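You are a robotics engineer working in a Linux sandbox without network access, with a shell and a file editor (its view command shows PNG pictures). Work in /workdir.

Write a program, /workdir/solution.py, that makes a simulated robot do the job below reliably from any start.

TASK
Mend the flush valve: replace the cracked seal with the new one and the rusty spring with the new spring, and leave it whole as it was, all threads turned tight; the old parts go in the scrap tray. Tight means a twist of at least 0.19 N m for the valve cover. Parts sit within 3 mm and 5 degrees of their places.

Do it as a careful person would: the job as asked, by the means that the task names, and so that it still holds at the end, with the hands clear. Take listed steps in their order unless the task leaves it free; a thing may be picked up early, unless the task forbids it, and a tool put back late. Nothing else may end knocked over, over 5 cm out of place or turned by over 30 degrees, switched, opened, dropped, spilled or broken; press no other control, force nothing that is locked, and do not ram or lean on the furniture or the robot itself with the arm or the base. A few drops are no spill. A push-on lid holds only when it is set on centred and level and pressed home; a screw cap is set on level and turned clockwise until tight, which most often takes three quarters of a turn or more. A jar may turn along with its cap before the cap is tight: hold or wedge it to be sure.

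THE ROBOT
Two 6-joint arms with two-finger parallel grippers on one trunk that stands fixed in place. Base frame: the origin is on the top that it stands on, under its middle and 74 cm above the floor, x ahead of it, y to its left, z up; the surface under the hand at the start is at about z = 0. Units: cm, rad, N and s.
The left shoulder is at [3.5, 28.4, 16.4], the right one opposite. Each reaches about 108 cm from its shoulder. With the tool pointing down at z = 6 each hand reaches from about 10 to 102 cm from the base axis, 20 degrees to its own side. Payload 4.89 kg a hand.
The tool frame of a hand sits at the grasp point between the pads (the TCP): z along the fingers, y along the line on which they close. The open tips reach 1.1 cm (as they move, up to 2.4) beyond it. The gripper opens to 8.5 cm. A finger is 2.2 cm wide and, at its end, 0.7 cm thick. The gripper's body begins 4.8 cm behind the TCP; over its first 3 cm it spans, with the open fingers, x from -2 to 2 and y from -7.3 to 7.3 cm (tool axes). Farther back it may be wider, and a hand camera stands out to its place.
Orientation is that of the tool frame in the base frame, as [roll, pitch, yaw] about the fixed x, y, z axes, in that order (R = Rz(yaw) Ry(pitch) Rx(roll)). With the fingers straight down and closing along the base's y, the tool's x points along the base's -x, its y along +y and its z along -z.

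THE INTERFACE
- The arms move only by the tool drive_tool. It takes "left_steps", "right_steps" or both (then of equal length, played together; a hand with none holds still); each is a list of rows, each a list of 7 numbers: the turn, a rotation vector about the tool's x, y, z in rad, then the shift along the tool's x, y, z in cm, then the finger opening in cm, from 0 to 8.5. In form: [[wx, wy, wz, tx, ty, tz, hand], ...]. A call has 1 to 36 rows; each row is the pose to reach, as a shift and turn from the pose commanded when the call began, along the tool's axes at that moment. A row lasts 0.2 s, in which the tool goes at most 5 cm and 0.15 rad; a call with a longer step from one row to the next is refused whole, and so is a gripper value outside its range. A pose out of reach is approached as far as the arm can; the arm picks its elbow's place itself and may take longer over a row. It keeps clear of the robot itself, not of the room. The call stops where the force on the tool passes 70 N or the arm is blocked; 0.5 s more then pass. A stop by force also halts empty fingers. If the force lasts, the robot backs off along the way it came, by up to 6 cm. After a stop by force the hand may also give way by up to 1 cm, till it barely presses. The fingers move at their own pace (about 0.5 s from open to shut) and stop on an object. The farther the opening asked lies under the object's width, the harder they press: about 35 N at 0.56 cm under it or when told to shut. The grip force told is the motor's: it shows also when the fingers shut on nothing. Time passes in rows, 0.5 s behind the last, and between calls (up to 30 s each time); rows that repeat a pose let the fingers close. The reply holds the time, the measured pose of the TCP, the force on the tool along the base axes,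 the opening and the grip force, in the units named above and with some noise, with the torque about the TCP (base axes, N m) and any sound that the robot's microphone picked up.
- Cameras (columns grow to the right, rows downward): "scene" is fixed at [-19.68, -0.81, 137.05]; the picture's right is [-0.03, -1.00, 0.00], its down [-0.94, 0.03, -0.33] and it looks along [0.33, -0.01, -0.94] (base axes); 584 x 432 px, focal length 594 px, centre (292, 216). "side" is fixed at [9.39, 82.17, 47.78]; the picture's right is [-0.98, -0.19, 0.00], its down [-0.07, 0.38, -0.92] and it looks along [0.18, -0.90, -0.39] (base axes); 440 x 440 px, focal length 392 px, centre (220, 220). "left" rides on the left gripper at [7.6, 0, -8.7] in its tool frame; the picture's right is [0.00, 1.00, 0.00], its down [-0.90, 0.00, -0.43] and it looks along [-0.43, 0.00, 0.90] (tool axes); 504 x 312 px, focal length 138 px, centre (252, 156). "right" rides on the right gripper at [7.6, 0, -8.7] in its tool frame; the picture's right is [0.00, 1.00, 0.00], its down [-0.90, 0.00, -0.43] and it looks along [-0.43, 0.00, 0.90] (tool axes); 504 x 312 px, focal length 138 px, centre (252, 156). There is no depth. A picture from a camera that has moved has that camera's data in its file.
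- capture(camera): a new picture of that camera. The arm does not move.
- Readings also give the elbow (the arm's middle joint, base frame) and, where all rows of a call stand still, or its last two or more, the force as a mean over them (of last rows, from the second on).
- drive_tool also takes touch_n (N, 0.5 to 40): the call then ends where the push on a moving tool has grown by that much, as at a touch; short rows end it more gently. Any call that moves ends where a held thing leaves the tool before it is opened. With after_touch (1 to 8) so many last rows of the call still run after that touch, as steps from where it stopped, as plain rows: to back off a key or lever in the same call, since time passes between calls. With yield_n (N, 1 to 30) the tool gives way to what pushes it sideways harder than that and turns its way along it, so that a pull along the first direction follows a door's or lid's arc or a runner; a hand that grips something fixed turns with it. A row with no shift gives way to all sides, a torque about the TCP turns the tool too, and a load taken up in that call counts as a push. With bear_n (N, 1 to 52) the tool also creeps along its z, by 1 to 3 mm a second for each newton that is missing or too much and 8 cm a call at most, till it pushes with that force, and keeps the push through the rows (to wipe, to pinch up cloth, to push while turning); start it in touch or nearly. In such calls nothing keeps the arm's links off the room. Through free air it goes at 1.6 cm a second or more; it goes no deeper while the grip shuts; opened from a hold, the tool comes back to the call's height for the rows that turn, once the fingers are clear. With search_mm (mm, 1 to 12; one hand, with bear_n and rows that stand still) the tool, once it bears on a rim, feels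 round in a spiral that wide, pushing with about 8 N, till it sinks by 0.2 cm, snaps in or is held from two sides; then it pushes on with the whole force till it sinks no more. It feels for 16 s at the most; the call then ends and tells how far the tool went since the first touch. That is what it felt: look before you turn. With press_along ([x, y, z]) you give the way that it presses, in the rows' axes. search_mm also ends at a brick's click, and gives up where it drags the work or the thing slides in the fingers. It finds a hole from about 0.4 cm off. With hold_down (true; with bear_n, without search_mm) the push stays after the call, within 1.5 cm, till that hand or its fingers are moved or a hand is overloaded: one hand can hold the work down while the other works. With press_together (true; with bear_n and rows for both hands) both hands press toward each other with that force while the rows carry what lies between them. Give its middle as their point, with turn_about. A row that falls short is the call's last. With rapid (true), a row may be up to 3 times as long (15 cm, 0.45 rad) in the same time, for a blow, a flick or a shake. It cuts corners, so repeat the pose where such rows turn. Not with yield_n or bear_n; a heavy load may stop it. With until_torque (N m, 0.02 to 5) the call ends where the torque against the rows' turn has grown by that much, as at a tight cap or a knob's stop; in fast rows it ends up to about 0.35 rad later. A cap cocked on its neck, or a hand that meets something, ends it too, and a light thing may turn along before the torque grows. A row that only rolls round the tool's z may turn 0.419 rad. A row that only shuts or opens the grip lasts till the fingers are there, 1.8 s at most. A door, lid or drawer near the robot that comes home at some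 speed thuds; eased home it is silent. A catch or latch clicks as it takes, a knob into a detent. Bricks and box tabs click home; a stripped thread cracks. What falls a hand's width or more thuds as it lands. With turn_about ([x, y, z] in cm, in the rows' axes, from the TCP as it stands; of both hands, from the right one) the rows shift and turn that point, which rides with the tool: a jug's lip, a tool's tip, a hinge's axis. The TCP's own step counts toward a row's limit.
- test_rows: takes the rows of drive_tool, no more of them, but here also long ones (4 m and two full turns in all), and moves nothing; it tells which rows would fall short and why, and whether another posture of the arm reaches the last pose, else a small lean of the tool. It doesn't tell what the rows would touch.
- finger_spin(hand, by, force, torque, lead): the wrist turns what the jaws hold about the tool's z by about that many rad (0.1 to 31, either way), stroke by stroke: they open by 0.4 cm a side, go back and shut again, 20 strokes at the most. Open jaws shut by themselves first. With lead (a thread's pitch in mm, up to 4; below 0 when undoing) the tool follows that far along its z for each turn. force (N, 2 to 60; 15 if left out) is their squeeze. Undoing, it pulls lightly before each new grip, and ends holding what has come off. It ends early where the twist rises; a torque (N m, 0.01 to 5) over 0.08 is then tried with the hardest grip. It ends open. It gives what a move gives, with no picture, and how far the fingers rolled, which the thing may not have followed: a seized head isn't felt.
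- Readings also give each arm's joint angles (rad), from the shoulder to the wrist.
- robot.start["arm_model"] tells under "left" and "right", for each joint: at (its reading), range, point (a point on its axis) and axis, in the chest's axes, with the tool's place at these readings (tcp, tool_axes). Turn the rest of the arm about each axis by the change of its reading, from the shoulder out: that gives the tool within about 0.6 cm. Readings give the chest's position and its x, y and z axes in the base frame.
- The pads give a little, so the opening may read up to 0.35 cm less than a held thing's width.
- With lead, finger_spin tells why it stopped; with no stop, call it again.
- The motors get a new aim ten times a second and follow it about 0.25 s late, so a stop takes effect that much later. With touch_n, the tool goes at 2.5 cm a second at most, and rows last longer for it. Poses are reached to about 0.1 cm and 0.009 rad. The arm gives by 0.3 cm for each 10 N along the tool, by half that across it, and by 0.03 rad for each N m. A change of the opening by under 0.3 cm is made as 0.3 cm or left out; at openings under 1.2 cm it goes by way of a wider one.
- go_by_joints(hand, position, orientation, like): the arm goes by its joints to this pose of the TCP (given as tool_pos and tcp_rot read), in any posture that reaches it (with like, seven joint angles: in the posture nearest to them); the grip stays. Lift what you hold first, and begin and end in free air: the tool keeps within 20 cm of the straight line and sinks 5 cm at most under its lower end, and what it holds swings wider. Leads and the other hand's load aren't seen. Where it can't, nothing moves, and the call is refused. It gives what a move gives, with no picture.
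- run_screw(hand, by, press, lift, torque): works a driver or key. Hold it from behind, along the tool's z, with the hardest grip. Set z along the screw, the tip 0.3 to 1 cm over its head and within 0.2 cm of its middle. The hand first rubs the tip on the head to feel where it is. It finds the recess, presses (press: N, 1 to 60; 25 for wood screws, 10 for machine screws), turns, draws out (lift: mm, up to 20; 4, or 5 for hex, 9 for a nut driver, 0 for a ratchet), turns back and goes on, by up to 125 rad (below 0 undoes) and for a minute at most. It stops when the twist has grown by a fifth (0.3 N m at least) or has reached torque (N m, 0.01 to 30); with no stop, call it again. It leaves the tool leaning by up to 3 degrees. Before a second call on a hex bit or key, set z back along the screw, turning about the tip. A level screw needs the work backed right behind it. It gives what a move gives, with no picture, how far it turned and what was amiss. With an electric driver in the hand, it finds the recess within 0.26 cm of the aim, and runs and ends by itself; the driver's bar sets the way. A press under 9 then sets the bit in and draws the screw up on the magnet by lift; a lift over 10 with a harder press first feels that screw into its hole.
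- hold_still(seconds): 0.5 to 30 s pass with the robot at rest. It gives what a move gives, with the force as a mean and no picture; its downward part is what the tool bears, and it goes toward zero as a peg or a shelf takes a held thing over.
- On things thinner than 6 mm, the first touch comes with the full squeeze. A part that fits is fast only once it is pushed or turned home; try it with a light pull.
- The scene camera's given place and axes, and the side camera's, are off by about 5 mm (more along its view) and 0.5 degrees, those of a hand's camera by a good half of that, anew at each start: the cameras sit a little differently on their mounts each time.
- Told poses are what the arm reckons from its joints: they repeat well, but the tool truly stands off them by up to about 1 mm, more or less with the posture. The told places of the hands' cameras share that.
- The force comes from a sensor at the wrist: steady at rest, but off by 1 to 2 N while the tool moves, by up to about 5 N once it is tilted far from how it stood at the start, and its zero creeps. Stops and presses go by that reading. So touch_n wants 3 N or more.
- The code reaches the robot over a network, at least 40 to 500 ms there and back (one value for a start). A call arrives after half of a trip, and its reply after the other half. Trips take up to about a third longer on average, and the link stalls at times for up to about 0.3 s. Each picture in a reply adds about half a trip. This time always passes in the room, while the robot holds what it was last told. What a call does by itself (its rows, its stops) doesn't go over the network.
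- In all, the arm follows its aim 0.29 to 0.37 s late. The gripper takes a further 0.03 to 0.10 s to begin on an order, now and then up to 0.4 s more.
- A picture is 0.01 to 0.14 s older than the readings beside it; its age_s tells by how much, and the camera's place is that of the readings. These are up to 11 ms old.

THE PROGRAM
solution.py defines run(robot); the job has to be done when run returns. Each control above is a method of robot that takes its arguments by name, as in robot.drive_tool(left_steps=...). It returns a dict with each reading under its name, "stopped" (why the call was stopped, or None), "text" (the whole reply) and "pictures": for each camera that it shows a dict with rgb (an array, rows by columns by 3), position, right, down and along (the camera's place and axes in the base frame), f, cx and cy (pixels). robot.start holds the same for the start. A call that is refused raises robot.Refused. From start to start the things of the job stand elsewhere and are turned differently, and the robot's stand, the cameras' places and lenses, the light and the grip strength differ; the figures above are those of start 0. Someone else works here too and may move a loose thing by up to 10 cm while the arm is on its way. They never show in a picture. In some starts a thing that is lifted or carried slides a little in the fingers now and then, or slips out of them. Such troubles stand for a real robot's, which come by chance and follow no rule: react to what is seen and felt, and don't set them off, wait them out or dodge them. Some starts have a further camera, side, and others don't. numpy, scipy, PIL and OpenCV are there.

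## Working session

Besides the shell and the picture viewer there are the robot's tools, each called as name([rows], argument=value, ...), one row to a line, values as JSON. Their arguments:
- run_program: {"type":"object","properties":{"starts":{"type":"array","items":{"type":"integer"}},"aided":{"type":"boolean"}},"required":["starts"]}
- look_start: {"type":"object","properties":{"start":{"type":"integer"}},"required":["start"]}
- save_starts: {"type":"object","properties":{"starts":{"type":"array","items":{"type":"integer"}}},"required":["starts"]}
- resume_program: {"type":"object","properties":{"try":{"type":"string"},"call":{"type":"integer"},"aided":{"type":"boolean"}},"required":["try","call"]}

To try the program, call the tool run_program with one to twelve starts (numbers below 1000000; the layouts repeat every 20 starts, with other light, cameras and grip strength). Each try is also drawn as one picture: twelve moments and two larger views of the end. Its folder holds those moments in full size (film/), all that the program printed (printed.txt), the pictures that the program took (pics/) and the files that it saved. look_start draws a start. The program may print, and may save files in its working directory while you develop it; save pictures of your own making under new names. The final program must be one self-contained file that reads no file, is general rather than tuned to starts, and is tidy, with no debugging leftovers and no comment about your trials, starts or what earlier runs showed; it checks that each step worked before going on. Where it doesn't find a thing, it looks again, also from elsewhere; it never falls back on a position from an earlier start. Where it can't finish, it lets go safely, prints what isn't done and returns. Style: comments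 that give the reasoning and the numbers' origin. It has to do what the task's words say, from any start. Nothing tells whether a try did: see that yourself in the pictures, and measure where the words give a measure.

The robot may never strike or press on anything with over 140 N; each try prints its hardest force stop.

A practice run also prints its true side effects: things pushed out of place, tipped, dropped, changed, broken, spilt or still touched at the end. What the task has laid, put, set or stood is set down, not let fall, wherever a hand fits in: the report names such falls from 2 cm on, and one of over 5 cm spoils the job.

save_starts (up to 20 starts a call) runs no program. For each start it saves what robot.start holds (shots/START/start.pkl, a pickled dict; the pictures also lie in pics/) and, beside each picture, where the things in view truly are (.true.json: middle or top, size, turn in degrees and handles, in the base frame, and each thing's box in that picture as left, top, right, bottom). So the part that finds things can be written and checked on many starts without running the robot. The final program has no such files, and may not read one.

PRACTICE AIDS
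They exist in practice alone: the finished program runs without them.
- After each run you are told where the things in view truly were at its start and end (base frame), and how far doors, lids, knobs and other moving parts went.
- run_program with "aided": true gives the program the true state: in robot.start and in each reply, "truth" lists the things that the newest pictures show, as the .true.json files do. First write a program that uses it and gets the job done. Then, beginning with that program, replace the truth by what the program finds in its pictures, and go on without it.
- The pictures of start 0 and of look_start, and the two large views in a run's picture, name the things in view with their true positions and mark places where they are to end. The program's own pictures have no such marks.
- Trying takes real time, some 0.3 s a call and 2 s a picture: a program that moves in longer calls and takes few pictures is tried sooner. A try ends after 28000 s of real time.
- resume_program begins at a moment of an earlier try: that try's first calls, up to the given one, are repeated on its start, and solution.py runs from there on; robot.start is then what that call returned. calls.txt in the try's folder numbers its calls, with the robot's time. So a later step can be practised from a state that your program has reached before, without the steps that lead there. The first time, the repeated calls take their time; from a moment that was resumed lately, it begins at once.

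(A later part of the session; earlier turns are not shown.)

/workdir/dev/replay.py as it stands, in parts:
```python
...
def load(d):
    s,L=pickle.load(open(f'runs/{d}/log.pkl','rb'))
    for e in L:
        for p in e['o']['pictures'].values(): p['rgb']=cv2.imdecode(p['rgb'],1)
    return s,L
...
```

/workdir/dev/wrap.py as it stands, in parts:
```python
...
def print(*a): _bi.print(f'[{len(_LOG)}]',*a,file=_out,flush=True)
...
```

View /workdir/runs/024_start1022/film.png

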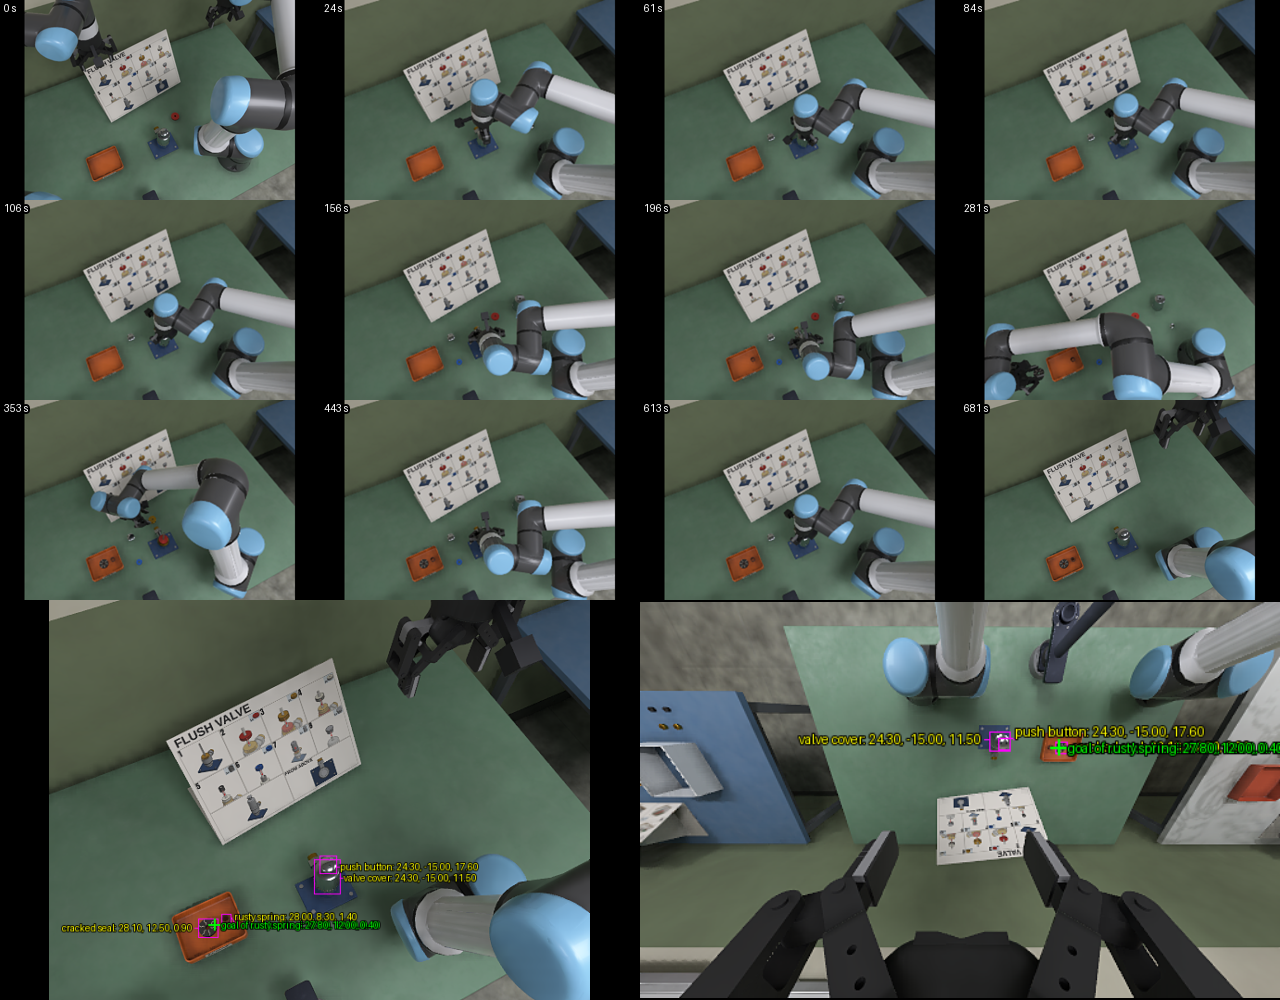

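```bash
cd /workdir && cat src/b_vision.py
```

```text
# ------------------------------------------------------------------------------------ seeing
# A tone is (log red/green, log blue/green, log green), less that of the bench's green mat in the
# same picture, which takes out brightness and colour cast. Each test lies about midway between
# the tone noted beside it and the tones of the other things.

HUE_FIRST = np.float32([2, 2, 1])   # weights for a change of tone: hue is steadier than light


def mat(tone):
    return np.hypot(tone[..., 0], tone[..., 1]) < 0.11


def grey(tone):             # (0.22, 0.14), at any brightness
    return (np.hypot(tone[..., 0] - 0.22, tone[..., 1] - 0.14) < 0.2) & ~mat(tone)


def white(tone):            # strainer and leaflet: (0.2, 0.13, 0.45)
    return grey(tone) & (tone[..., 2] > 0.12)


def red(tone):              # new seal: (1.15, 0.05, -0.7)
    return (tone[..., 0] > 0.6) & (tone[..., 1] > -0.12)


def orange(tone):           # tray: (0.8, -0.3, -0.1)
    return (tone[..., 0] > 0.5) & (tone[..., 1] < -0.02) & (tone[..., 1] > -tone[..., 0])


def brass(tone):            # piston: (0.43, -0.9, -0.5)
    return (tone[..., 0] > 0.15) & (tone[..., 1] < -0.3) & (tone[..., 1] < -tone[..., 0])


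def rust(tone):             # old spring: (0.5, -0.07, -0.9)
    return (tone[..., 0] > 0.28) & (tone[..., 0] < 0.8) & (np.abs(tone[..., 1]) < 0.3) & (tone[..., 2] < -0.3)


def blue(tone):             # retainer: (-0.34, 0.7, -0.4)
    return (tone[..., 1] - tone[..., 0] > 0.65) & (tone[..., 2] < 0.1)


def navy(tone):             # the valve's plate: (0, 0.42, -0.4)
    return (tone[..., 1] - tone[..., 0] > 0.15) & (tone[..., 1] > 0.2) & (tone[..., 2] < -0.08)


def disc_kernel(radius):
    size = 2 * int(round(radius)) + 1
    return cv2.getStructuringElement(cv2.MORPH_ELLIPSE, (size, size))


def corrected(axes, eye, mount):
    """A camera's axes and place, given how it is turned (3) and shifted (3) on its mount."""
    return Rotation.from_rotvec(mount[:3]).as_matrix() @ axes, eye + mount[3:6] @ axes


class View:
    """One picture, read by asking what it shows at points of the room."""

    def __init__(self, picture, mount=np.zeros(6)):
        self.told = np.array([picture["right"], picture["down"], picture["along"]]), np.array(picture["position"])
        self.axes, self.eye = corrected(*self.told, mount)
        self.focal, self.centre = picture["f"], np.array([picture["cx"], picture["cy"]]) - 0.5
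        # The 8 keeps the grain of dark pixels from swamping their hue.
        r, g, b = cv2.split(np.log(cv2.GaussianBlur(np.float32(picture["rgb"]), (0, 0), 0.6) + 8))
        self.tone = cv2.merge([r - g, b - g, g])
        self.covered = np.zeros(g.shape, np.uint8)
        bench = self.tones(plane(BENCH, 45, 1.0)).reshape(-1, 3)
        green = bench[(bench[:, 0] < -0.04) & (bench[:, 1] < -0.04) & (bench[:, 0] + bench[:, 1] < -0.22)]
        if len(green) < 50:
            raise Setback("a picture doesn't show the bench")
        self.tone -= np.median(green, axis=0)

    def project(self, points):
        """Pixels of the points; what is behind the camera lands far outside the picture."""
        local = (points - self.eye) @ self.axes.T
        return np.clip(local[..., :2] / np.maximum(local[..., 2:], 1e-3) * self.focal + self.centre, -2e4, 2e4)

    def sample(self, image, points, outside=0.0):
        """The image's values at a table (rows by columns by 3) of points."""
        return cv2.remap(image, np.float32(self.project(points)), None, cv2.INTER_LINEAR, borderValue=outside)

    def tones(self, points):
        return self.sample(self.tone, points)

    def shade(self, mask, outline):
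        """Mark in the mask what a convex body hides, with 2 px for the picture's blur."""
        outline = outline[(outline - self.eye) @ self.axes[2] > 1]
        if len(outline) > 2:
            hull = cv2.convexHull(np.int32(np.round(self.project(outline))))
            cv2.fillConvexPoly(mask, hull, 1)
            cv2.polylines(mask, [hull], True, 1, 3)

    def shows(self, points, solids=()):
        """Which points are in the picture, and behind neither the hand nor one of the solids."""
        mask = self.covered.copy()
        for solid in solids:
            self.shade(mask, solid.outline())
        return self.sample(mask, points, outside=1) == 0

    def evidence(self, colour):
        """1 where the colour shows, -1 where the mat does, 0 where something else is in the way."""
        return (np.float32(colour(self.tone)) - mat(self.tone)) * (1 - self.covered)


def find_rectangle(views, colour, size, middle, reach):
    """Middle and yaw of a level rectangle of that colour, at the height of middle, or None."""
    if not views:
        return None
    step = 0.5 if reach > 25 else 0.25
    grid = plane(middle, reach, step)
    layers = [view.sample(view.evidence(colour), grid) for view in views]
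    evidence, seen = np.mean(layers, axis=0), np.float32(np.max(layers, axis=0) > 0.5)
    around = plane(np.zeros(3), np.hypot(*size[:2]) / 2 + 1.5, step)
    best, found = 0.0, None
    for yaw in np.radians(np.arange(0, 180, 5)):
        out = Solid(np.zeros(3), 0, size=size, yaw=yaw).level_distance(around)
        inside, wider = (np.float32(np.clip((edge - out) / step + 0.5, 0, 1)) for edge in (0, 1.5))
        score = cv2.filter2D(evidence, -1, 2 * inside - wider, borderType=cv2.BORDER_CONSTANT)
        # Much of it may be hidden, but a fifth has to show.
        score[cv2.filter2D(seen, -1, inside / inside.sum(), borderType=cv2.BORDER_CONSTANT) < 0.2] = 0
        if score.max() > best:
            best, found = score.max(), (at_height(grid.reshape(-1, 3)[score.argmax()], 0), yaw)
    return found


def find_leaflet(views):
    """Middle of the leaflet and the way its face rises, or None: white on the face, none round it."""
    if not views:
        return None
    width, depth, height = LEAFLET
    face = [(s, w) for s in (0.07, 0.5, 0.93) for w in (-0.46, -0.23, 0, 0.23, 0.46)]
    rim = [(s, w) for s in (0.1, 0.5, 0.9) for w in (-0.55, 0.55)]
    rim += [(s, w) for s in (-0.07, 1.07) for w in (-0.4, 0, 0.4)]
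    up, across = np.array(face + rim).T[:, :, None]
    weights = np.r_[np.ones(len(face)) / len(face), -0.5 * np.ones(len(rim)) / len(rim)]
    images = [cv2.GaussianBlur(view.evidence(white), (0, 0), 3) for view in views]

    def best_of(xs, ys, yaws):
        places = np.stack(np.meshgrid(xs, ys, [0.0]), -1).reshape(-1, 1, 3)
        results = []
        for yaw in yaws:
            shape = (up - 0.5) * depth * heading(yaw) + across * width * heading(yaw + np.pi / 2) + up * height * UP
            score = sum(view.sample(image, places + shape) @ weights for view, image in zip(views, images))
            results.append((score.max(), *places[score.argmax(), 0, :2], yaw))
        return max(results)

    _, x, y, yaw = best_of(np.arange(-36, 85, 3), np.arange(-66, 67, 3), np.radians(np.arange(0, 360, 12)))
    # From above it looks much the same turned round, so the finer search tries both ways.
    near = np.linspace(-1, 1, 21)
    score, x, y, yaw = best_of(x + 10 * near, y + 10 * near, np.r_[yaw + 0.35 * near, yaw + np.pi + 0.35 * near])
    # Bare mat scores below 0, and each picture with the whole card in it adds about 1.
    return (np.array([x, y, 0]), yaw) if score > 0.5 else None


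def find_bolt(view, guess):
    """The pixel of a bolt's head (1 cm across, pale on the dark plate) near the guess, or None."""
    step, reach = 0.05, 1.0
    grid = plane(guess, reach + 1.1, step)
    radius = apart(plane(np.zeros(3), 1.1, step), np.zeros(3))
    head, round_it = radius < 0.5, (radius > 0.75) & (radius < 1.05)
    tones = view.tones(grid)
    light = np.exp(tones[..., 0] + tones[..., 2])
    match = cv2.matchTemplate(light, np.float32(head / head.sum() - round_it / round_it.sum()), cv2.TM_CCORR)
    i, j = np.unravel_index(match.argmax(), match.shape)
    window = np.s_[i:i + len(radius), j:j + len(radius)]
    if match.max() < 0.2 or navy(tones[window])[round_it].mean() < 0.8 or not view.shows(grid[window])[head].all():
        return None
    weight = np.maximum(light[window] - np.median(light[window][round_it]) - 0.3 * match.max(), 0) * (radius < 0.85)
    return view.project(np.tensordot(weight, grid[window], 2) / weight.sum())


def find_circle(view, guess, radii, reach):
    """The middle of level, concentric edges near the guess, and how clear the outer ones are (0 to 1).

    It wants the same change of tone all the way round. Each change is capped, so that a highlight
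    on chrome counts for no more than a plain edge.
    """
    step = 0.04
    margin = int(np.ceil(max(radii) / step)) + 1
    grid = plane(guess, reach + margin * step, step)
    image = cv2.GaussianBlur(view.tones(grid) * HUE_FIRST, (0, 0), 1.2)
    slope = np.array(np.gradient(image, step, axis=(0, 1)))
    slope *= (view.shows(grid) / (np.sqrt((slope ** 2).sum((0, 3))) + 1.0))[..., None]
    size = len(grid) - 2 * margin
    rays = heading(np.arange(48) * np.pi / 24)[:, :2]
    outward = [ray[0] * slope[0] + ray[1] * slope[1] for ray in rays]
    edges = []
    for radius in radii:
        corners = margin + np.round(rays * radius / step).astype(int)
        ring = sum(out[i:i + size, j:j + size] for out, (i, j) in zip(outward, corners))
        edges.append(np.linalg.norm(ring, axis=-1) / len(rays))
    score = sum(edge ** 2 * np.sqrt(radius) for edge, radius in zip(edges, radii))
    i, j = np.unravel_index(score.argmax(), score.shape)
    clear = max(edge[i, j] for edge, radius in zip(edges, radii) if radius > 0.6 * max(radii))
    return grid[i + margin, j + margin], clear


def find_blobs(view, part, near, reach, solids):
    """Patches on the bench that could be the part, as (doubt, place, outline), likeliest first."""
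    step = 0.25 if reach > 25 else 0.125
    grid = plane(at_height(near, 0.75 * part.height), reach, step)
    tones, shown = view.tones(grid), view.shows(grid, solids)
    mask = cv2.morphologyEx(np.uint8(part.colour(tones) & shown), cv2.MORPH_CLOSE, disc_kernel(0.4 / step))
    ground = mat(tones) | navy(tones) | orange(tones)
    blobs = []
    for contour in cv2.findContours(mask, cv2.RETR_EXTERNAL, cv2.CHAIN_APPROX_SIMPLE)[0]:
        hull = cv2.convexHull(contour)
        (j, i), sides, _ = cv2.minAreaRect(hull)
        place = grid[0, 0] + np.array([i, j, 0]) * step
        # Seen at a slant, the part's side adds to its top.
        side = part.height * apart(place, view.eye) / (view.eye[2] - place[2])
        area = (cv2.contourArea(hull) + cv2.arcLength(hull, True) / 2) * step ** 2
        faces = [np.pi * part.width ** 2 / 4] + [part.width * part.height] * part.upset
        misfit = max(np.log(min(faces) / (area + 1e-6)), np.log((area + 1e-6) / (max(faces) + side * part.width)), 0)
        if misfit > 1.2 or max(sides) * step > 1.3 * np.hypot(part.width, part.height) + side:
            continue
        filled = cv2.fillConvexPoly(np.zeros_like(mask), hull, 1)
        border = cv2.dilate(filled, disc_kernel(1.0 / step)) > cv2.dilate(filled, disc_kernel(0.4 / step))
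        # A piece of something larger has no bare ground round it.
        alone = (ground & view.shows(grid))[border].mean()
        # A part stands out from that ground by 0.4 or more, a shadow by about 0.1.
        contrast = np.linalg.norm((tones[filled > 0] - np.median(tones[border], axis=0)) * HUE_FIRST, axis=1).mean()
        if alone > 0.45 and contrast > 0.25:
            doubt = misfit + 2 * (1 - alone) + 0.3 * (1 / contrast - 1) + apart(place, near) / (3 * reach)
            blobs.append((doubt, at_height(place, 0), grid[hull[:, 0, 1], hull[:, 0, 0]]))
    return sorted(blobs, key=lambda blob: blob[0])


def find_posture(view, part, middle, outline):
    """From plumb above: how many quarter turns the part is from upright, and its axis' heading if it lies.

    An edge is held as a complex number at twice its direction's angle, so that opposite ones add up.
    """
    step = 0.05
    grid = plane(middle, part.width / 2 + 0.3, step)
    ray = (grid - middle) @ [1, 1j, 0]
    radius, tones = np.abs(ray), view.tones(grid)
    light, shown = tones[..., 2], view.shows(grid) & (radius < part.width / 2 + 0.3)

    def edges_of(image, blur):
        along_x, along_y = np.gradient(cv2.GaussianBlur(image, (0, 0), blur / step), step, axis=(0, 1))
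        return np.atleast_3d((along_x + 1j * along_y) ** 2).sum(-1) * shown

    edges = edges_of(tones * HUE_FIRST, 0.06)
    edges /= np.abs(edges) + 1
    circular = (edges * np.exp(-2j * np.angle(ray))).real.sum() / np.abs(edges).sum()
    square = (edges ** 2).sum() / (np.abs(edges) ** 2).sum()
    # Of a standing ring's edges over 0.7 are circular, of a lying one's under 0.5. Its two ends are alike.
    # A flat ring on its edge would also be narrow.
    breadth = np.ptp(outline @ heading(BEARINGS).T, axis=0).min()
    if part.lean and (circular > 0.58 or 2 * part.height < part.width < 1.2 * breadth):
        return 0, None
    # Reflections spoil that test on chrome; there under 0.16 are square when it stands, over 0.32 when it lies.
    if not part.lean and abs(square) < 0.24:
        # Upside down, the cover shows its dark inside, and the button the dark hole that takes the stem.
        if part.height > part.width:
            return 2 * int(np.percentile(light[radius < 0.4 * part.width], 90) < -0.3), None
        return 2 * int(light[radius < 0.25].mean() < light[np.abs(radius - 0.65) < 0.1].mean() - 0.5), None
    if abs(part.width - part.height) < 0.5:
        # A spring's outline is square, but the gleam on it runs along its axis.
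        return 1, np.angle(edges_of(np.exp(light), 0.2).sum()) / 2 + np.pi / 2
    sides = np.angle(square) / 4 + np.array([0, np.pi / 2])
    return 1, sides[np.argmax((part.height - part.width) * np.ptp(outline @ heading(sides).T, axis=0))]


def find_in_tray(view, part, tray, solids):
    """Where in the tray an old part lies, or None. Rust has the tray's hue, so it is sought as a dark spot."""
    step = 0.125
    grid = plane(at_height(tray[0], TRAY_FLOOR + part.height / 2), 11, step)
    tones = view.tones(grid)
    light = cv2.GaussianBlur(tones[..., 0] + tones[..., 2], (0, 0), 0.15 / step)
    # Along every line through it the floor is brighter on one side at least; not so along a wall's shadow.
    shifts = np.int32(np.round(heading(np.arange(8) * np.pi / 8)[:, :2] * (part.width / 2 + 0.5) / step))
    around = np.min([np.maximum(np.roll(light, s, (0, 1)), np.roll(light, -s, (0, 1))) for s in shifts], axis=0)
    darker = around - cv2.dilate(light, disc_kernel(0.2 * part.width / step))
    darker *= view.shows(grid, solids) & (Solid(tray[0], 0, size=TRAY, yaw=tray[1]).level_distance(grid) < -2.0)
    # The seal is darker by 0.4 and the spring by 0.8, a soft shadow by up to 0.2.
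    return at_height(grid.reshape(-1, 3)[darker.argmax()], TRAY_FLOOR) if darker.max() > 0.3 else None
```

```bash
cd /workdir && cat > dev/spring.py <<'E'
import pickle,sys,numpy as np,glob
from multiprocessing import Pool
def one(d):
    try: s,L=pickle.load(open(d+'/log.pkl','rb'))
    except Exception as e: return d+' nolog'
    if 'truth' not in s: return d+' unaided'
    T={t['name']:t for t in s['truth']}
    if 'valve cover' not in T: return d+' ?'
    c=np.array(T['valve cover']['centre'][:2]); out=[]; last=None
    for k,e in enumerate(L,1):
        for t in e['o'].get('truth',[]):
            if t['name']=='new spring' and np.linalg.norm(t['centre'][:2]-c)<1.5:
                v=(tuple(np.round((t['centre'][:2]-c)*10).astype(int).tolist()),t['centre'][2],t['tilt'])
                if v!=last: out.append(f"{k}:{'/'.join(e['st'][-2:])}{v[0]}z{v[1]}t{v[2]}".replace(' ','')); last=v
    return d[5:]+' '+' '.join(out[-5:])
if __name__=='__main__':
    with Pool(6) as p:
        for r in p.imap(one,sys.argv[1:]): print(r)
E
timeout 500 python dev/spring.py runs/019* runs/020* runs/021*
```

```text
019_start28 
019_start29 235:_mv/move(0,0)z20.1t0 236:settle/set_fingers(0,-1)z20.1t0 238:_mv/move(1,0)z19.1t0 239:thread_on/plumb(1,0)z17.8t0 240:thread_on/plumb(1,0)z13.0t0
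019_start30 
019_start32 293:_mv/move(1,2)z20.1t0 296:_mv/move(0,1)z19.1t0 297:thread_on/plumb(0,1)z17.8t0 298:thread_on/plumb(0,1)z13.0t0
019_start34 230:_mv/move(1,1)z20.0t0 233:_mv/move(1,1)z19.1t0 234:thread_on/plumb(1,0)z17.8t0 235:thread_on/plumb(1,0)z13.0t0 256:fit_ring/thread_on(0,1)z13.0t0
019_start40 
019_start41 228:_mv/move(0,1)z20.1t1 229:settle/set_fingers(0,1)z20.0t1 231:_mv/move(1,1)z19.1t1 232:thread_on/plumb(1,1)z17.8t1 233:thread_on/plumb(1,1)z13.0t0
019_start42 219:_mv/move(-1,0)z20.1t0 222:_mv/move(1,0)z19.1t0 223:thread_on/plumb(1,0)z17.8t0 224:thread_on/plumb(1,0)z13.0t0
019_start44 
019_start45 257:_mv/move(0,0)z19.0t0 258:thread_on/plumb(1,0)z17.7t0 259:thread_on/plumb(1,1)z13.0t0 260:release/set_fingers(0,1)z13.0t0 280:fit_ring/thread_on(1,1)z13.0t0
019_start46 279:_mv/move(2,1)z20.1t1 280:settle/set_fingers(1,1)z20.1t1 282:_mv/move(1,0)z19.1t1 283:thread_on/plumb(1,0)z17.8t1 284:thread_on/plumb(1,0)z13.0t0
019_start55 269:_mv/move(-1,0)z20.2t0 272:_mv/move(0,1)z19.2t0 273:thread_on/plumb(0,0)z17.9t0 274:thread_on/plumb(1,0)z13.0t0
020_start30 235:thread_on/move(0,1)z19.1t0 236:thread_on/plumb(0,1)z17.8t0 237:thread_on/plumb(0,1)z13.0t0 258:fit_ring/thread_on(0,1)z13.0t1 259:release/set_fingers(0,1)z13.0t0
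020_start40 214:approach/move(0,0)z20.1t0 217:thread_on/move(0,0)z19.1t0 218:thread_on/plumb(0,0)z17.8t0 219:thread_on/plumb(0,0)z13.0t0
020_start43 209:approach/move(1,-1)z20.1t1 212:thread_on/move(1,-1)z19.1t1 213:thread_on/plumb(1,0)z17.8t1 214:thread_on/plumb(1,0)z13.0t1 215:release/set_fingers(1,0)z13.0t0
020_start44 213:approach/move(0,0)z20.1t0 216:thread_on/move(1,0)z19.1t0 217:thread_on/plumb(1,0)z17.8t0 218:thread_on/plumb(1,0)z13.0t0 239:fit_ring/thread_on(2,0)z13.0t0
020_start47 209:approach/move(1,-1)z20.1t1 212:thread_on/move(2,0)z19.1t1 213:thread_on/plumb(2,0)z17.7t1 214:thread_on/plumb(2,0)z13.0t1 215:release/set_fingers(2,0)z13.0t0
020_start48 351:approach/move(1,0)z20.1t0 354:thread_on/move(1,0)z19.1t0 355:thread_on/plumb(1,0)z17.8t0 356:thread_on/plumb(1,0)z13.0t0
020_start51 213:thread_on/move(1,0)z19.1t0 214:thread_on/plumb(2,1)z17.8t0 215:thread_on/plumb(2,1)z13.0t0 216:release/set_fingers(1,1)z13.0t0 236:thread_on/plumb(2,1)z13.0t0
020_start52 
020_start53 209:approach/move(-1,0)z20.1t0 212:thread_on/move(0,1)z19.1t0 213:thread_on/plumb(0,1)z17.8t0 214:thread_on/plumb(0,1)z13.0t0
020_start56 209:approach/move(-1,0)z20.1t0 212:thread_on/move(0,0)z19.1t0 213:thread_on/plumb(0,0)z17.8t0 214:thread_on/plumb(0,0)z13.0t0
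020_start57 229:approach/move(0,-1)z20.2t0 232:thread_on/move(2,0)z19.2t0 233:thread_on/plumb(2,0)z17.9t0 234:thread_on/plumb(2,0)z13.0t0
020_start58 210:approach/move(0,1)z20.0t0 211:approach/move(0,1)z20.1t0 214:thread_on/move(0,0)z19.0t0 215:thread_on/plumb(0,1)z17.7t0 216:thread_on/plumb(0,1)z13.0t0
021_start48 291:approach/move(1,2)z20.0t0 294:thread_on/move(1,0)z19.1t0 295:thread_on/plumb(1,0)z17.8t0 296:thread_on/plumb(0,0)z13.0t0
021_start52 241:approach/move(-1,0)z20.1t1 244:thread_on/move(0,1)z19.1t0 245:thread_on/plumb(0,1)z17.8t0 246:thread_on/plumb(0,1)z13.0t0
021_start59 211:approach/move(1,0)z20.1t1 214:thread_on/move(0,0)z19.1t1 215:thread_on/plumb(0,0)z17.8t1 216:thread_on/plumb(0,0)z13.0t1 217:release/set_fingers(0,0)z13.0t0
021_start60 223:thread_on/move(2,0)z19.2t0 224:thread_on/plumb(2,0)z17.9t0 225:thread_on/plumb(2,0)z13.0t0 226:release/set_fingers(1,0)z13.0t0 247:release/set_fingers(2,0)z13.0t0
021_start61 210:approach/move(1,0)z20.1t1 213:thread_on/move(1,0)z19.1t0 214:thread_on/plumb(1,0)z17.8t0 215:thread_on/plumb(0,0)z13.0t0
021_start62 209:approach/move(1,0)z20.0t0 212:thread_on/move(0,0)z19.1t0 213:thread_on/plumb(0,0)z17.8t0 214:thread_on/plumb(0,0)z13.0t0
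021_start65 214:thread_on/plumb(1,0)z17.8t1 215:thread_on/plumb(1,1)z13.0t1 216:release/set_fingers(1,1)z13.0t0 236:fit_ring/thread_on(0,1)z13.0t1 237:release/set_fingers(0,1)z13.0t0
021_start66 235:approach/move(1,0)z20.1t1 238:thread_on/move(1,0)z19.2t1 239:thread_on/plumb(1,0)z17.9t1 240:thread_on/plumb(1,0)z13.0t1 241:release/set_fingers(1,0)z13.0t0
021_start69 210:approach/move(1,0)z20.1t0 213:thread_on/move(1,-1)z19.1t0 214:thread_on/plumb(1,-1)z17.8t0 215:thread_on/plumb(1,0)z13.0t0
021_start72 242:approach/move(1,0)z20.2t0 245:thread_on/move(0,1)z19.2t0 246:thread_on/plumb(0,1)z17.8t0 247:thread_on/plumb(0,1)z13.0t0 268:fit_ring/thread_on(0,0)z13.0t0
021_start74 231:approach/move(1,0)z20.1t1 234:thread_on/move(1,0)z19.1t1 235:thread_on/plumb(1,0)z17.8t0 236:thread_on/plumb(1,0)z13.0t0
021_start75 249:approach/move(1,1)z20.1t0 252:thread_on/move(-1,0)z19.0t0 253:thread_on/plumb(-1,0)z17.7t0 254:thread_on/plumb(0,0)z13.0t0 255:release/set_fingers(0,-1)z13.0t0
```

```bash
cd /workdir && python - <<'E'
import json,glob,cv2,numpy as np
rows=[]
for s,c in ((1022,(24.3,-15)),(1019,(19.3,-15)),(1018,(24.3,-15))):
    row=[]
    for f in sorted(glob.glob(f'runs/024_start{s}/pics/*_[rl]*.json')):
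        d=json.load(open(f)); p=d['position']
        if np.hypot(p[0]-c[0],p[1]-c[1])<1.5 and p[2]>30:
            im=cv2.imread(f[:-5]+'.png')[160:220,222:282]
            im=cv2.resize(im,None,fx=4,fy=4,interpolation=cv2.INTER_CUBIC)
            cv2.putText(im,f'{s}:{f.split("/")[-1][:3]}',(2,12),0,0.45,(0,255,255)); row.append(im)
            print(s,f.split('/')[-1],np.round(p,2))
    rows.append(np.hstack(row[-5:]))
cv2.imwrite('pics/m.png',np.vstack(rows))
E
grep -n capture runs/024_start1022/calls.txt | tr '\n' ';'; echo; grep -n capture runs/024_start1019/calls.txt | tr '\n' ';'; echo; ls runs/024_start1022/pics/*.png | xargs -n1 basename | tr '\n' ' '; ls runs/024_start1019/pics/*.png | xargs -n1 basename | tr '\n' ' '
```

```text
1022 086_right.json [ 24.35 -15.01  33.33]
1022 100_right.json [ 24.32 -14.87  33.41]
1022 122_right.json [ 24.38 -14.9   33.41]
1022 136_right.json [ 24.42 -14.98  33.34]
1022 151_right.json [ 24.42 -14.99  33.29]
1022 186_right.json [ 24.41 -14.95  33.34]
1022 210_right.json [ 24.34 -14.86  33.35]
1022 233_right.json [ 24.27 -14.93  33.23]
1022 258_right.json [ 24.37 -15.02  33.4 ]
1022 294_right.json [ 24.29 -14.83  33.39]
1019 082_right.json [ 19.24 -14.86  33.36]
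1019 096_right.json [ 19.26 -14.86  33.36]
1019 118_right.json [ 19.31 -14.86  33.31]
1019 132_right.json [ 19.17 -14.93  33.3 ]
1019 145_right.json [ 19.36 -14.87  33.33]
1019 179_right.json [ 19.35 -15.02  33.28]
1019 202_right.json [ 19.38 -14.97  33.37]
1019 225_right.json [ 19.38 -14.82  33.32]
1019 250_right.json [ 19.23 -14.91  33.35]
1019 272_right.json [ 19.25 -15.03  33.34]
1018 083_right.json [ 24.38 -15.02  33.36]
1018 096_right.json [ 24.31 -14.99  33.43]
1018 119_right.json [ 24.44 -14.97  33.34]
1018 132_right.json [ 24.44 -15.01  33.34]
1018 145_right.json [ 24.45 -15.03  33.31]
1018 180_right.json [ 24.37 -15.09  33.23]
1018 203_right.json [ 24.39 -14.95  33.37]
1018 226_right.json [ 24.4  -14.98  33.27]
1018 249_right.json [ 24.38 -14.96  33.35]
1018 272_right.json [ 24.44 -15.12  33.38]
10:10 15.7 s capture;13:13 18.9 s capture;16:16 22.3 s capture;19:19 25.7 s capture;23:23 31.7 s capture;35:35 54.6 s capture;65:65 131.9 s capture;76:76 156.4 s capture;83:83 171.5 s capture;91:91 185.0 s capture;95:95 191.8 s capture;106:106 221.6 s capture;119:119 260.4 s capture;126:126 279.9 s capture;134:134 292.8 s capture;138:138 298.5 s capture;142:142 302.8 s capture;150:150 317.9 s capture;160:160 345.4 s capture;164:164 351.6 s capture;172:172 366.3 s capture;181:181 384.1 s capture;185:185 391.5 s capture;193:193 406.5 s capture;202:202 424.3 s capture;208:208 429.7 s capture;216:216 444.5 s capture;225:225 461.4 s capture;229:229 466.9 s capture;234:234 472.6 s capture;238:238 476.6 s capture;242:242 484.1 s capture;250:250 500.6 s capture;259:259 525.2 s capture;263:263 529.6 s capture;312:312 630.9 s capture;316:316 635.4 s capture;
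10:10 14.1 s capture;13:13 16.7 s capture;16:16 19.2 s capture;19:19 21.8 s capture;23:23 26.5 s capture;35:35 46.3 s capture;65:65 114.4 s capture;76:76 139.2 s capture;83:83 153.6 s capture;91:91 164.8 s capture;95:95 170.8 s capture;106:106 197.9 s capture;117:117 224.3 s capture;124:124 241.8 s capture;132:132 252.9 s capture;136:136 258.1 s capture;140:140 263.0 s capture;148:148 274.2 s capture;157:157 290.4 s capture;161:161 294.7 s capture;169:169 307.7 s capture;178:178 323.4 s capture;182:182 329.0 s capture;190:190 342.3 s capture;201:201 362.6 s capture;205:205 367.8 s capture;213:213 378.9 s capture;222:222 394.3 s capture;226:226 399.0 s capture;234:234 411.5 s capture;243:243 425.6 s capture;247:247 428.7 s capture;290:290 509.6 s capture;294:294 514.3 s capture;
000_left.png 000_right.png 000_scene.png 000_side.png 012_right.png 016_right.png 019_right.png 023_right.png 028_right.png 044_right.png 086_right.png 100_right.png 108_right.png 118_right.png 122_right.png 136_right.png 151_right.png 159_right.png 168_right.png 173_right.png 177_right.png 186_right.png 197_right.png 201_right.png 210_right.png 220_right.png 224_right.png 233_right.png 243_right.png 249_right.png 258_right.png 267_right.png 272_right.png 277_right.png 281_right.png 285_right.png 294_right.png 304_right.png 308_right.png 360_right.png 364_right.png 000_left.png 000_right.png 000_scene.png 000_side.png 012_right.png 015_right.png 019_right.png 023_right.png 027_right.png 042_right.png 082_right.png 096_right.png 104_right.png 113_right.png 118_right.png 132_right.png 145_right.png 153_right.png 162_right.png 166_right.png 171_right.png 179_right.png 189_right.png 194_right.png 202_right.png 212_right.png 217_right.png 225_right.png 237_right.png 241_right.png 250_right.png 259_right.png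 264_right.png 272_right.png 282_right.png 286_right.png 332_right.png 336_right.png 
```

View /workdir/pics/m.png

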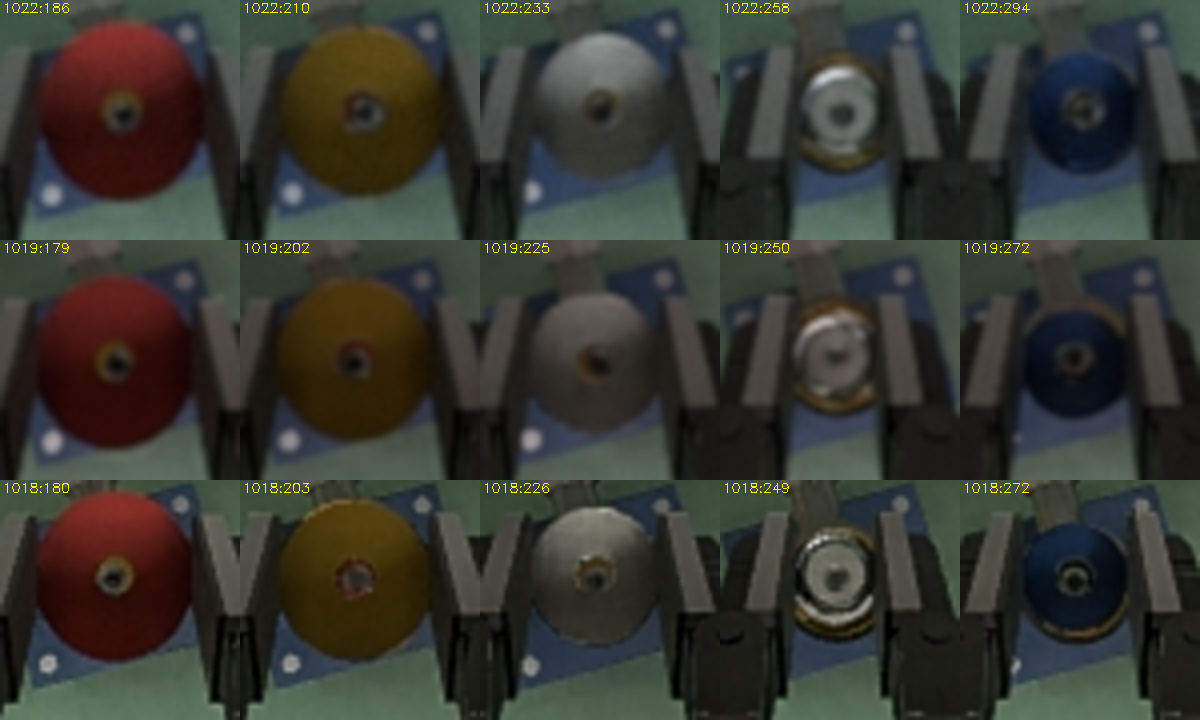

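```bash
cd /workdir && cp solution.py dev/final_v1.py && cp -r src dev/src_v1 && cat src/*.py dev/wrap.py > solution.py && python -m py_compile solution.py && echo ok
```

```text
ok
```

run_program(starts=[1022,1019,1023,1007], aided=true)

```text
start 1022: the program ran to its end; ended at 659 s after 333 calls; force stops 0; side effects: none; picture: runs/025_start1022/film.png
truly, at the start (base frame, cm): new seal middle [34.9, -26.9, 0.5], turned 67.0 degrees; new spring middle [22.5, -40.6, 1.0], turned 78.0 degrees; valve cover middle [24.3, -15.0, 11.5], turned -90.0 degrees; push button middle [24.3, -15.0, 17.6], turned -90.0 degrees; scrap top [27.8, 12.0, 0.4], turned -90.0 degrees; leaflet middle [58.0, -16.8, 13.3], turned -82.0 degrees
truly, at the end (base frame, cm): new seal middle [24.3, -14.9, 9.0], turned -173.0 degrees; new spring middle [24.2, -15.0, 13.0], turned -177.0 degrees; valve cover middle [24.3, -15.0, 11.5], turned 97.0 degrees; push button middle [24.3, -15.0, 17.6], turned -120.0 degrees; cracked seal middle [28.0, 12.6, 0.9], turned -164.0 degrees; rusty spring middle [28.0, 8.3, 1.4], turned -164.0 degrees; scrap top [27.8, 12.0, 0.4], turned -90.0 degrees
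real 426 cpu 7 ['[333] The valve is mended.']

start 1019: the program ran to its end; ended at 572 s after 319 calls; force stops 0; side effects: none; picture: runs/025_start1019/film.png
truly, at the start (base frame, cm): new seal middle [6.7, -21.4, 0.5], turned -13.0 degrees; new spring middle [15.1, -24.5, 1.0], turned 59.0 degrees; valve cover middle [19.3, -15.0, 11.5], turned -90.0 degrees; push button middle [19.3, -15.0, 17.6], turned -90.0 degrees; scrap top [22.8, 12.0, 0.4], turned -90.0 degrees; leaflet middle [51.2, -28.2, 13.3], turned -102.0 degrees
truly, at the end (base frame, cm): new seal middle [19.3, -15.0, 9.0], turned 18.0 degrees; new spring middle [19.5, -14.9, 13.0], turned 91.0 degrees; valve cover middle [19.3, -15.0, 11.5], turned 99.0 degrees; push button middle [19.3, -15.0, 17.6], turned -90.0 degrees; cracked seal middle [22.8, 14.7, 0.9], turned -162.0 degrees; rusty spring middle [23.0, 8.5, 1.4], turned -164.0 degrees; scrap top [22.8, 12.0, 0.4], turned -90.0 degrees
real 419 cpu 6 ['[319] The valve is mended.']

start 1023: the program ran to its end; ended at 587 s after 322 calls; force stops 0; side effects: none; picture: runs/025_start1023/film.png
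truly, at the start (base frame, cm): new seal middle [22.9, -21.9, 0.5], turned -173.0 degrees; new spring middle [28.3, -28.7, 1.0], turned 44.0 degrees; valve cover middle [19.3, -10.0, 11.5], turned -90.0 degrees; push button middle [19.3, -10.0, 17.6], turned -90.0 degrees; scrap top [22.8, 17.0, 0.4], turned -90.0 degrees; leaflet middle [48.9, -9.9, 13.3], turned -84.0 degrees
truly, at the end (base frame, cm): new seal middle [19.4, -10.0, 9.0], turned 22.0 degrees; new spring middle [19.5, -10.0, 13.0], turned 145.0 degrees; valve cover middle [19.3, -10.0, 11.5], turned 97.0 degrees; push button middle [19.3, -10.0, 17.6], turned -105.0 degrees; cracked seal middle [22.7, 18.0, 0.9], turned 135.0 degrees; rusty spring middle [23.0, 13.4, 1.4], turned 180.0 degrees; scrap top [22.8, 17.0, 0.4], turned -90.0 degrees
real 397 cpu 7 ['[322] The valve is mended.']

start 1007: the program ran to its end; ended at 540 s after 295 calls; force stops 0; side effects: none; picture: runs/025_start1007/film.png
truly, at the start (base frame, cm): new seal middle [21.3, -20.4, 0.5], turned 22.0 degrees; new spring middle [28.8, -28.7, 1.0], turned -166.0 degrees; valve cover middle [24.3, -10.0, 11.5], turned -90.0 degrees; push button middle [24.3, -10.0, 17.6], turned -90.0 degrees; scrap top [27.8, 17.0, 0.4], turned -90.0 degrees; leaflet middle [60.0, -6.4, 13.3], turned -105.0 degrees
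truly, at the end (base frame, cm): new seal middle [18.1, -17.3, 1.9], turned 164.0 degrees; piston middle [37.0, -32.0, 0.7], turned -134.0 degrees; strainer middle [39.2, -12.9, 0.6], turned 153.0 degrees; new spring middle [28.8, -28.7, 1.0], turned -166.0 degrees; spring retainer middle [35.1, -21.0, 0.5], turned -178.0 degrees; valve cover middle [39.1, 1.0, 4.2], turned 46.0 degrees; push button middle [19.0, 4.0, 1.2], turned -60.0 degrees; cracked seal middle [27.8, 17.6, 0.9], turned -163.0 degrees; rusty spring middle [27.8, 13.2, 1.4], turned -165.0 degrees; scrap top [27.8, 17.0, 0.4], turned -90.0 degrees
real 341 cpu 7 ['[295] Not done: the new seal to the stem, the piston to the stem, the strainer to the stem, the new spring to the stem, the spring retainer to the stem, the valve cover to the stem, the push button to the stem']
```

```bash
cd /workdir && cp dev/final_v1.py solution.py; cat runs/025_start1007/log.txt; python dev/spring.py runs/025*; cat dev/show.py
```

```text
[31] The push button is on the bench.
[57] Setback: the valve cover sticks on the stem.
[77] Setback: the valve cover has slipped out of the fingers.
[99] The valve cover is on the bench.
[110] The spring retainer is on the bench.
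[129] The rusty spring is in the tray.
[140] The strainer is on the bench.
[151] The piston is on the bench.
[170] The cracked seal is in the tray.
[184] Setback: the new seal has slipped out of the fingers.
[195] Setback: the right hand has no room to grip the new seal.
[221] Setback: the left hand has no room to grip the new seal.
[231] Setback: the right hand has no room to grip the new seal.
[241] Setback: the left hand has no room to grip the new seal.
[251] Setback: the right hand has no room to grip the new seal.
[261] Setback: the left hand has no room to grip the new seal.
[271] Setback: the right hand has no room to grip the new seal.
[281] Setback: the left hand has no room to grip the new seal.
[291] Setback: the right hand has no room to grip the new seal.
[291] Giving up: the new seal can't be brought to the stem.
[295] Not done: the new seal to the stem, the piston to the stem, the strainer to the stem, the new spring to the stem, the spring retainer to the stem, the valve cover to the stem, the push button to the stem
025_start1007 
025_start1019 209:approach/move(1,1)z20.1t0 212:thread_on/move(1,1)z19.2t0 213:thread_on/plumb(1,1)z17.9t0 214:thread_on/plumb(2,1)z13.0t0
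025_start1022 221:approach/move(1,-1)z20.1t0 222:settle/set_fingers(2,-1)z20.1t0 224:thread_on/move(-1,0)z19.1t0 225:thread_on/plumb(-1,0)z17.9t0 226:thread_on/plumb(-1,0)z13.0t0
025_start1023 212:thread_on/move(1,0)z18.0t4 213:thread_on/plumb(2,0)z16.7t4 214:thread_on/plumb(2,0)z13.0t3 215:thread_on/plumb(2,0)z13.0t2 216:thread_on/plumb(2,0)z13.0t0
# show.py RUN from to thing : one line per call of a try's log
import pickle,sys,numpy as np
np.set_printoptions(precision=2,suppress=True,linewidth=250)
s,L=pickle.load(open(f'runs/{sys.argv[1]}/log.pkl','rb'))
a,b=int(sys.argv[2]),int(sys.argv[3]); names=sys.argv[4:]
f=lambda v,n=2:'('+' '.join(f'{x:.{n}f}' for x in v)+')'
for k,e in list(enumerate(L,1))[a-1:b]:
    o=e['o']
    if e['n']=='test_rows': continue
    T=' '.join(f"{t['name'][:9]}{f(t.get('centre',t.get('top')),1)}{t.get('yaw',0):.0f}" for t in o.get('truth',[]) if any(n in t['name'] for n in names))
    if e['n']=='capture': print(k,'capture',e['kw']['camera'],'/'.join(e['st'][1:]),T); continue
    sd='left' if 'left_steps' in e['kw'] or e['kw'].get('hand')=='left' else 'right'
    kw={x:y for x,y in e['kw'].items() if 'steps' not in x}
    extra={x:y for x,y in o.items() if not x.startswith(('left_','right_','chest','stopped')) and x not in('stopped','time_s','truth','pictures') and 'allow' not in x}
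    print(k,f"{o['time_s']:.0f}s",'/'.join(e['st'][-2:]),' '.join(f'{x}={y}' for x,y in kw.items() if x!='press_along'),f(o[sd+'_tool_pos']),f"y{o[sd+'_tcp_rot'][2]:.2f}",'F'+f(o[sd+'_wrist_force'],1),'T'+f(o[sd+'_torque']),'g',o[sd+'_finger_gap'],o[sd+'_gripper_force'],(o['stopped'] or '').replace('stopped in ','STOP ').replace(' (right hand)','').replace('the force on the tool changed by as much as was asked','touch').split('; the commanded')[0][:170],str(extra)[:150] if extra else '',T)
```

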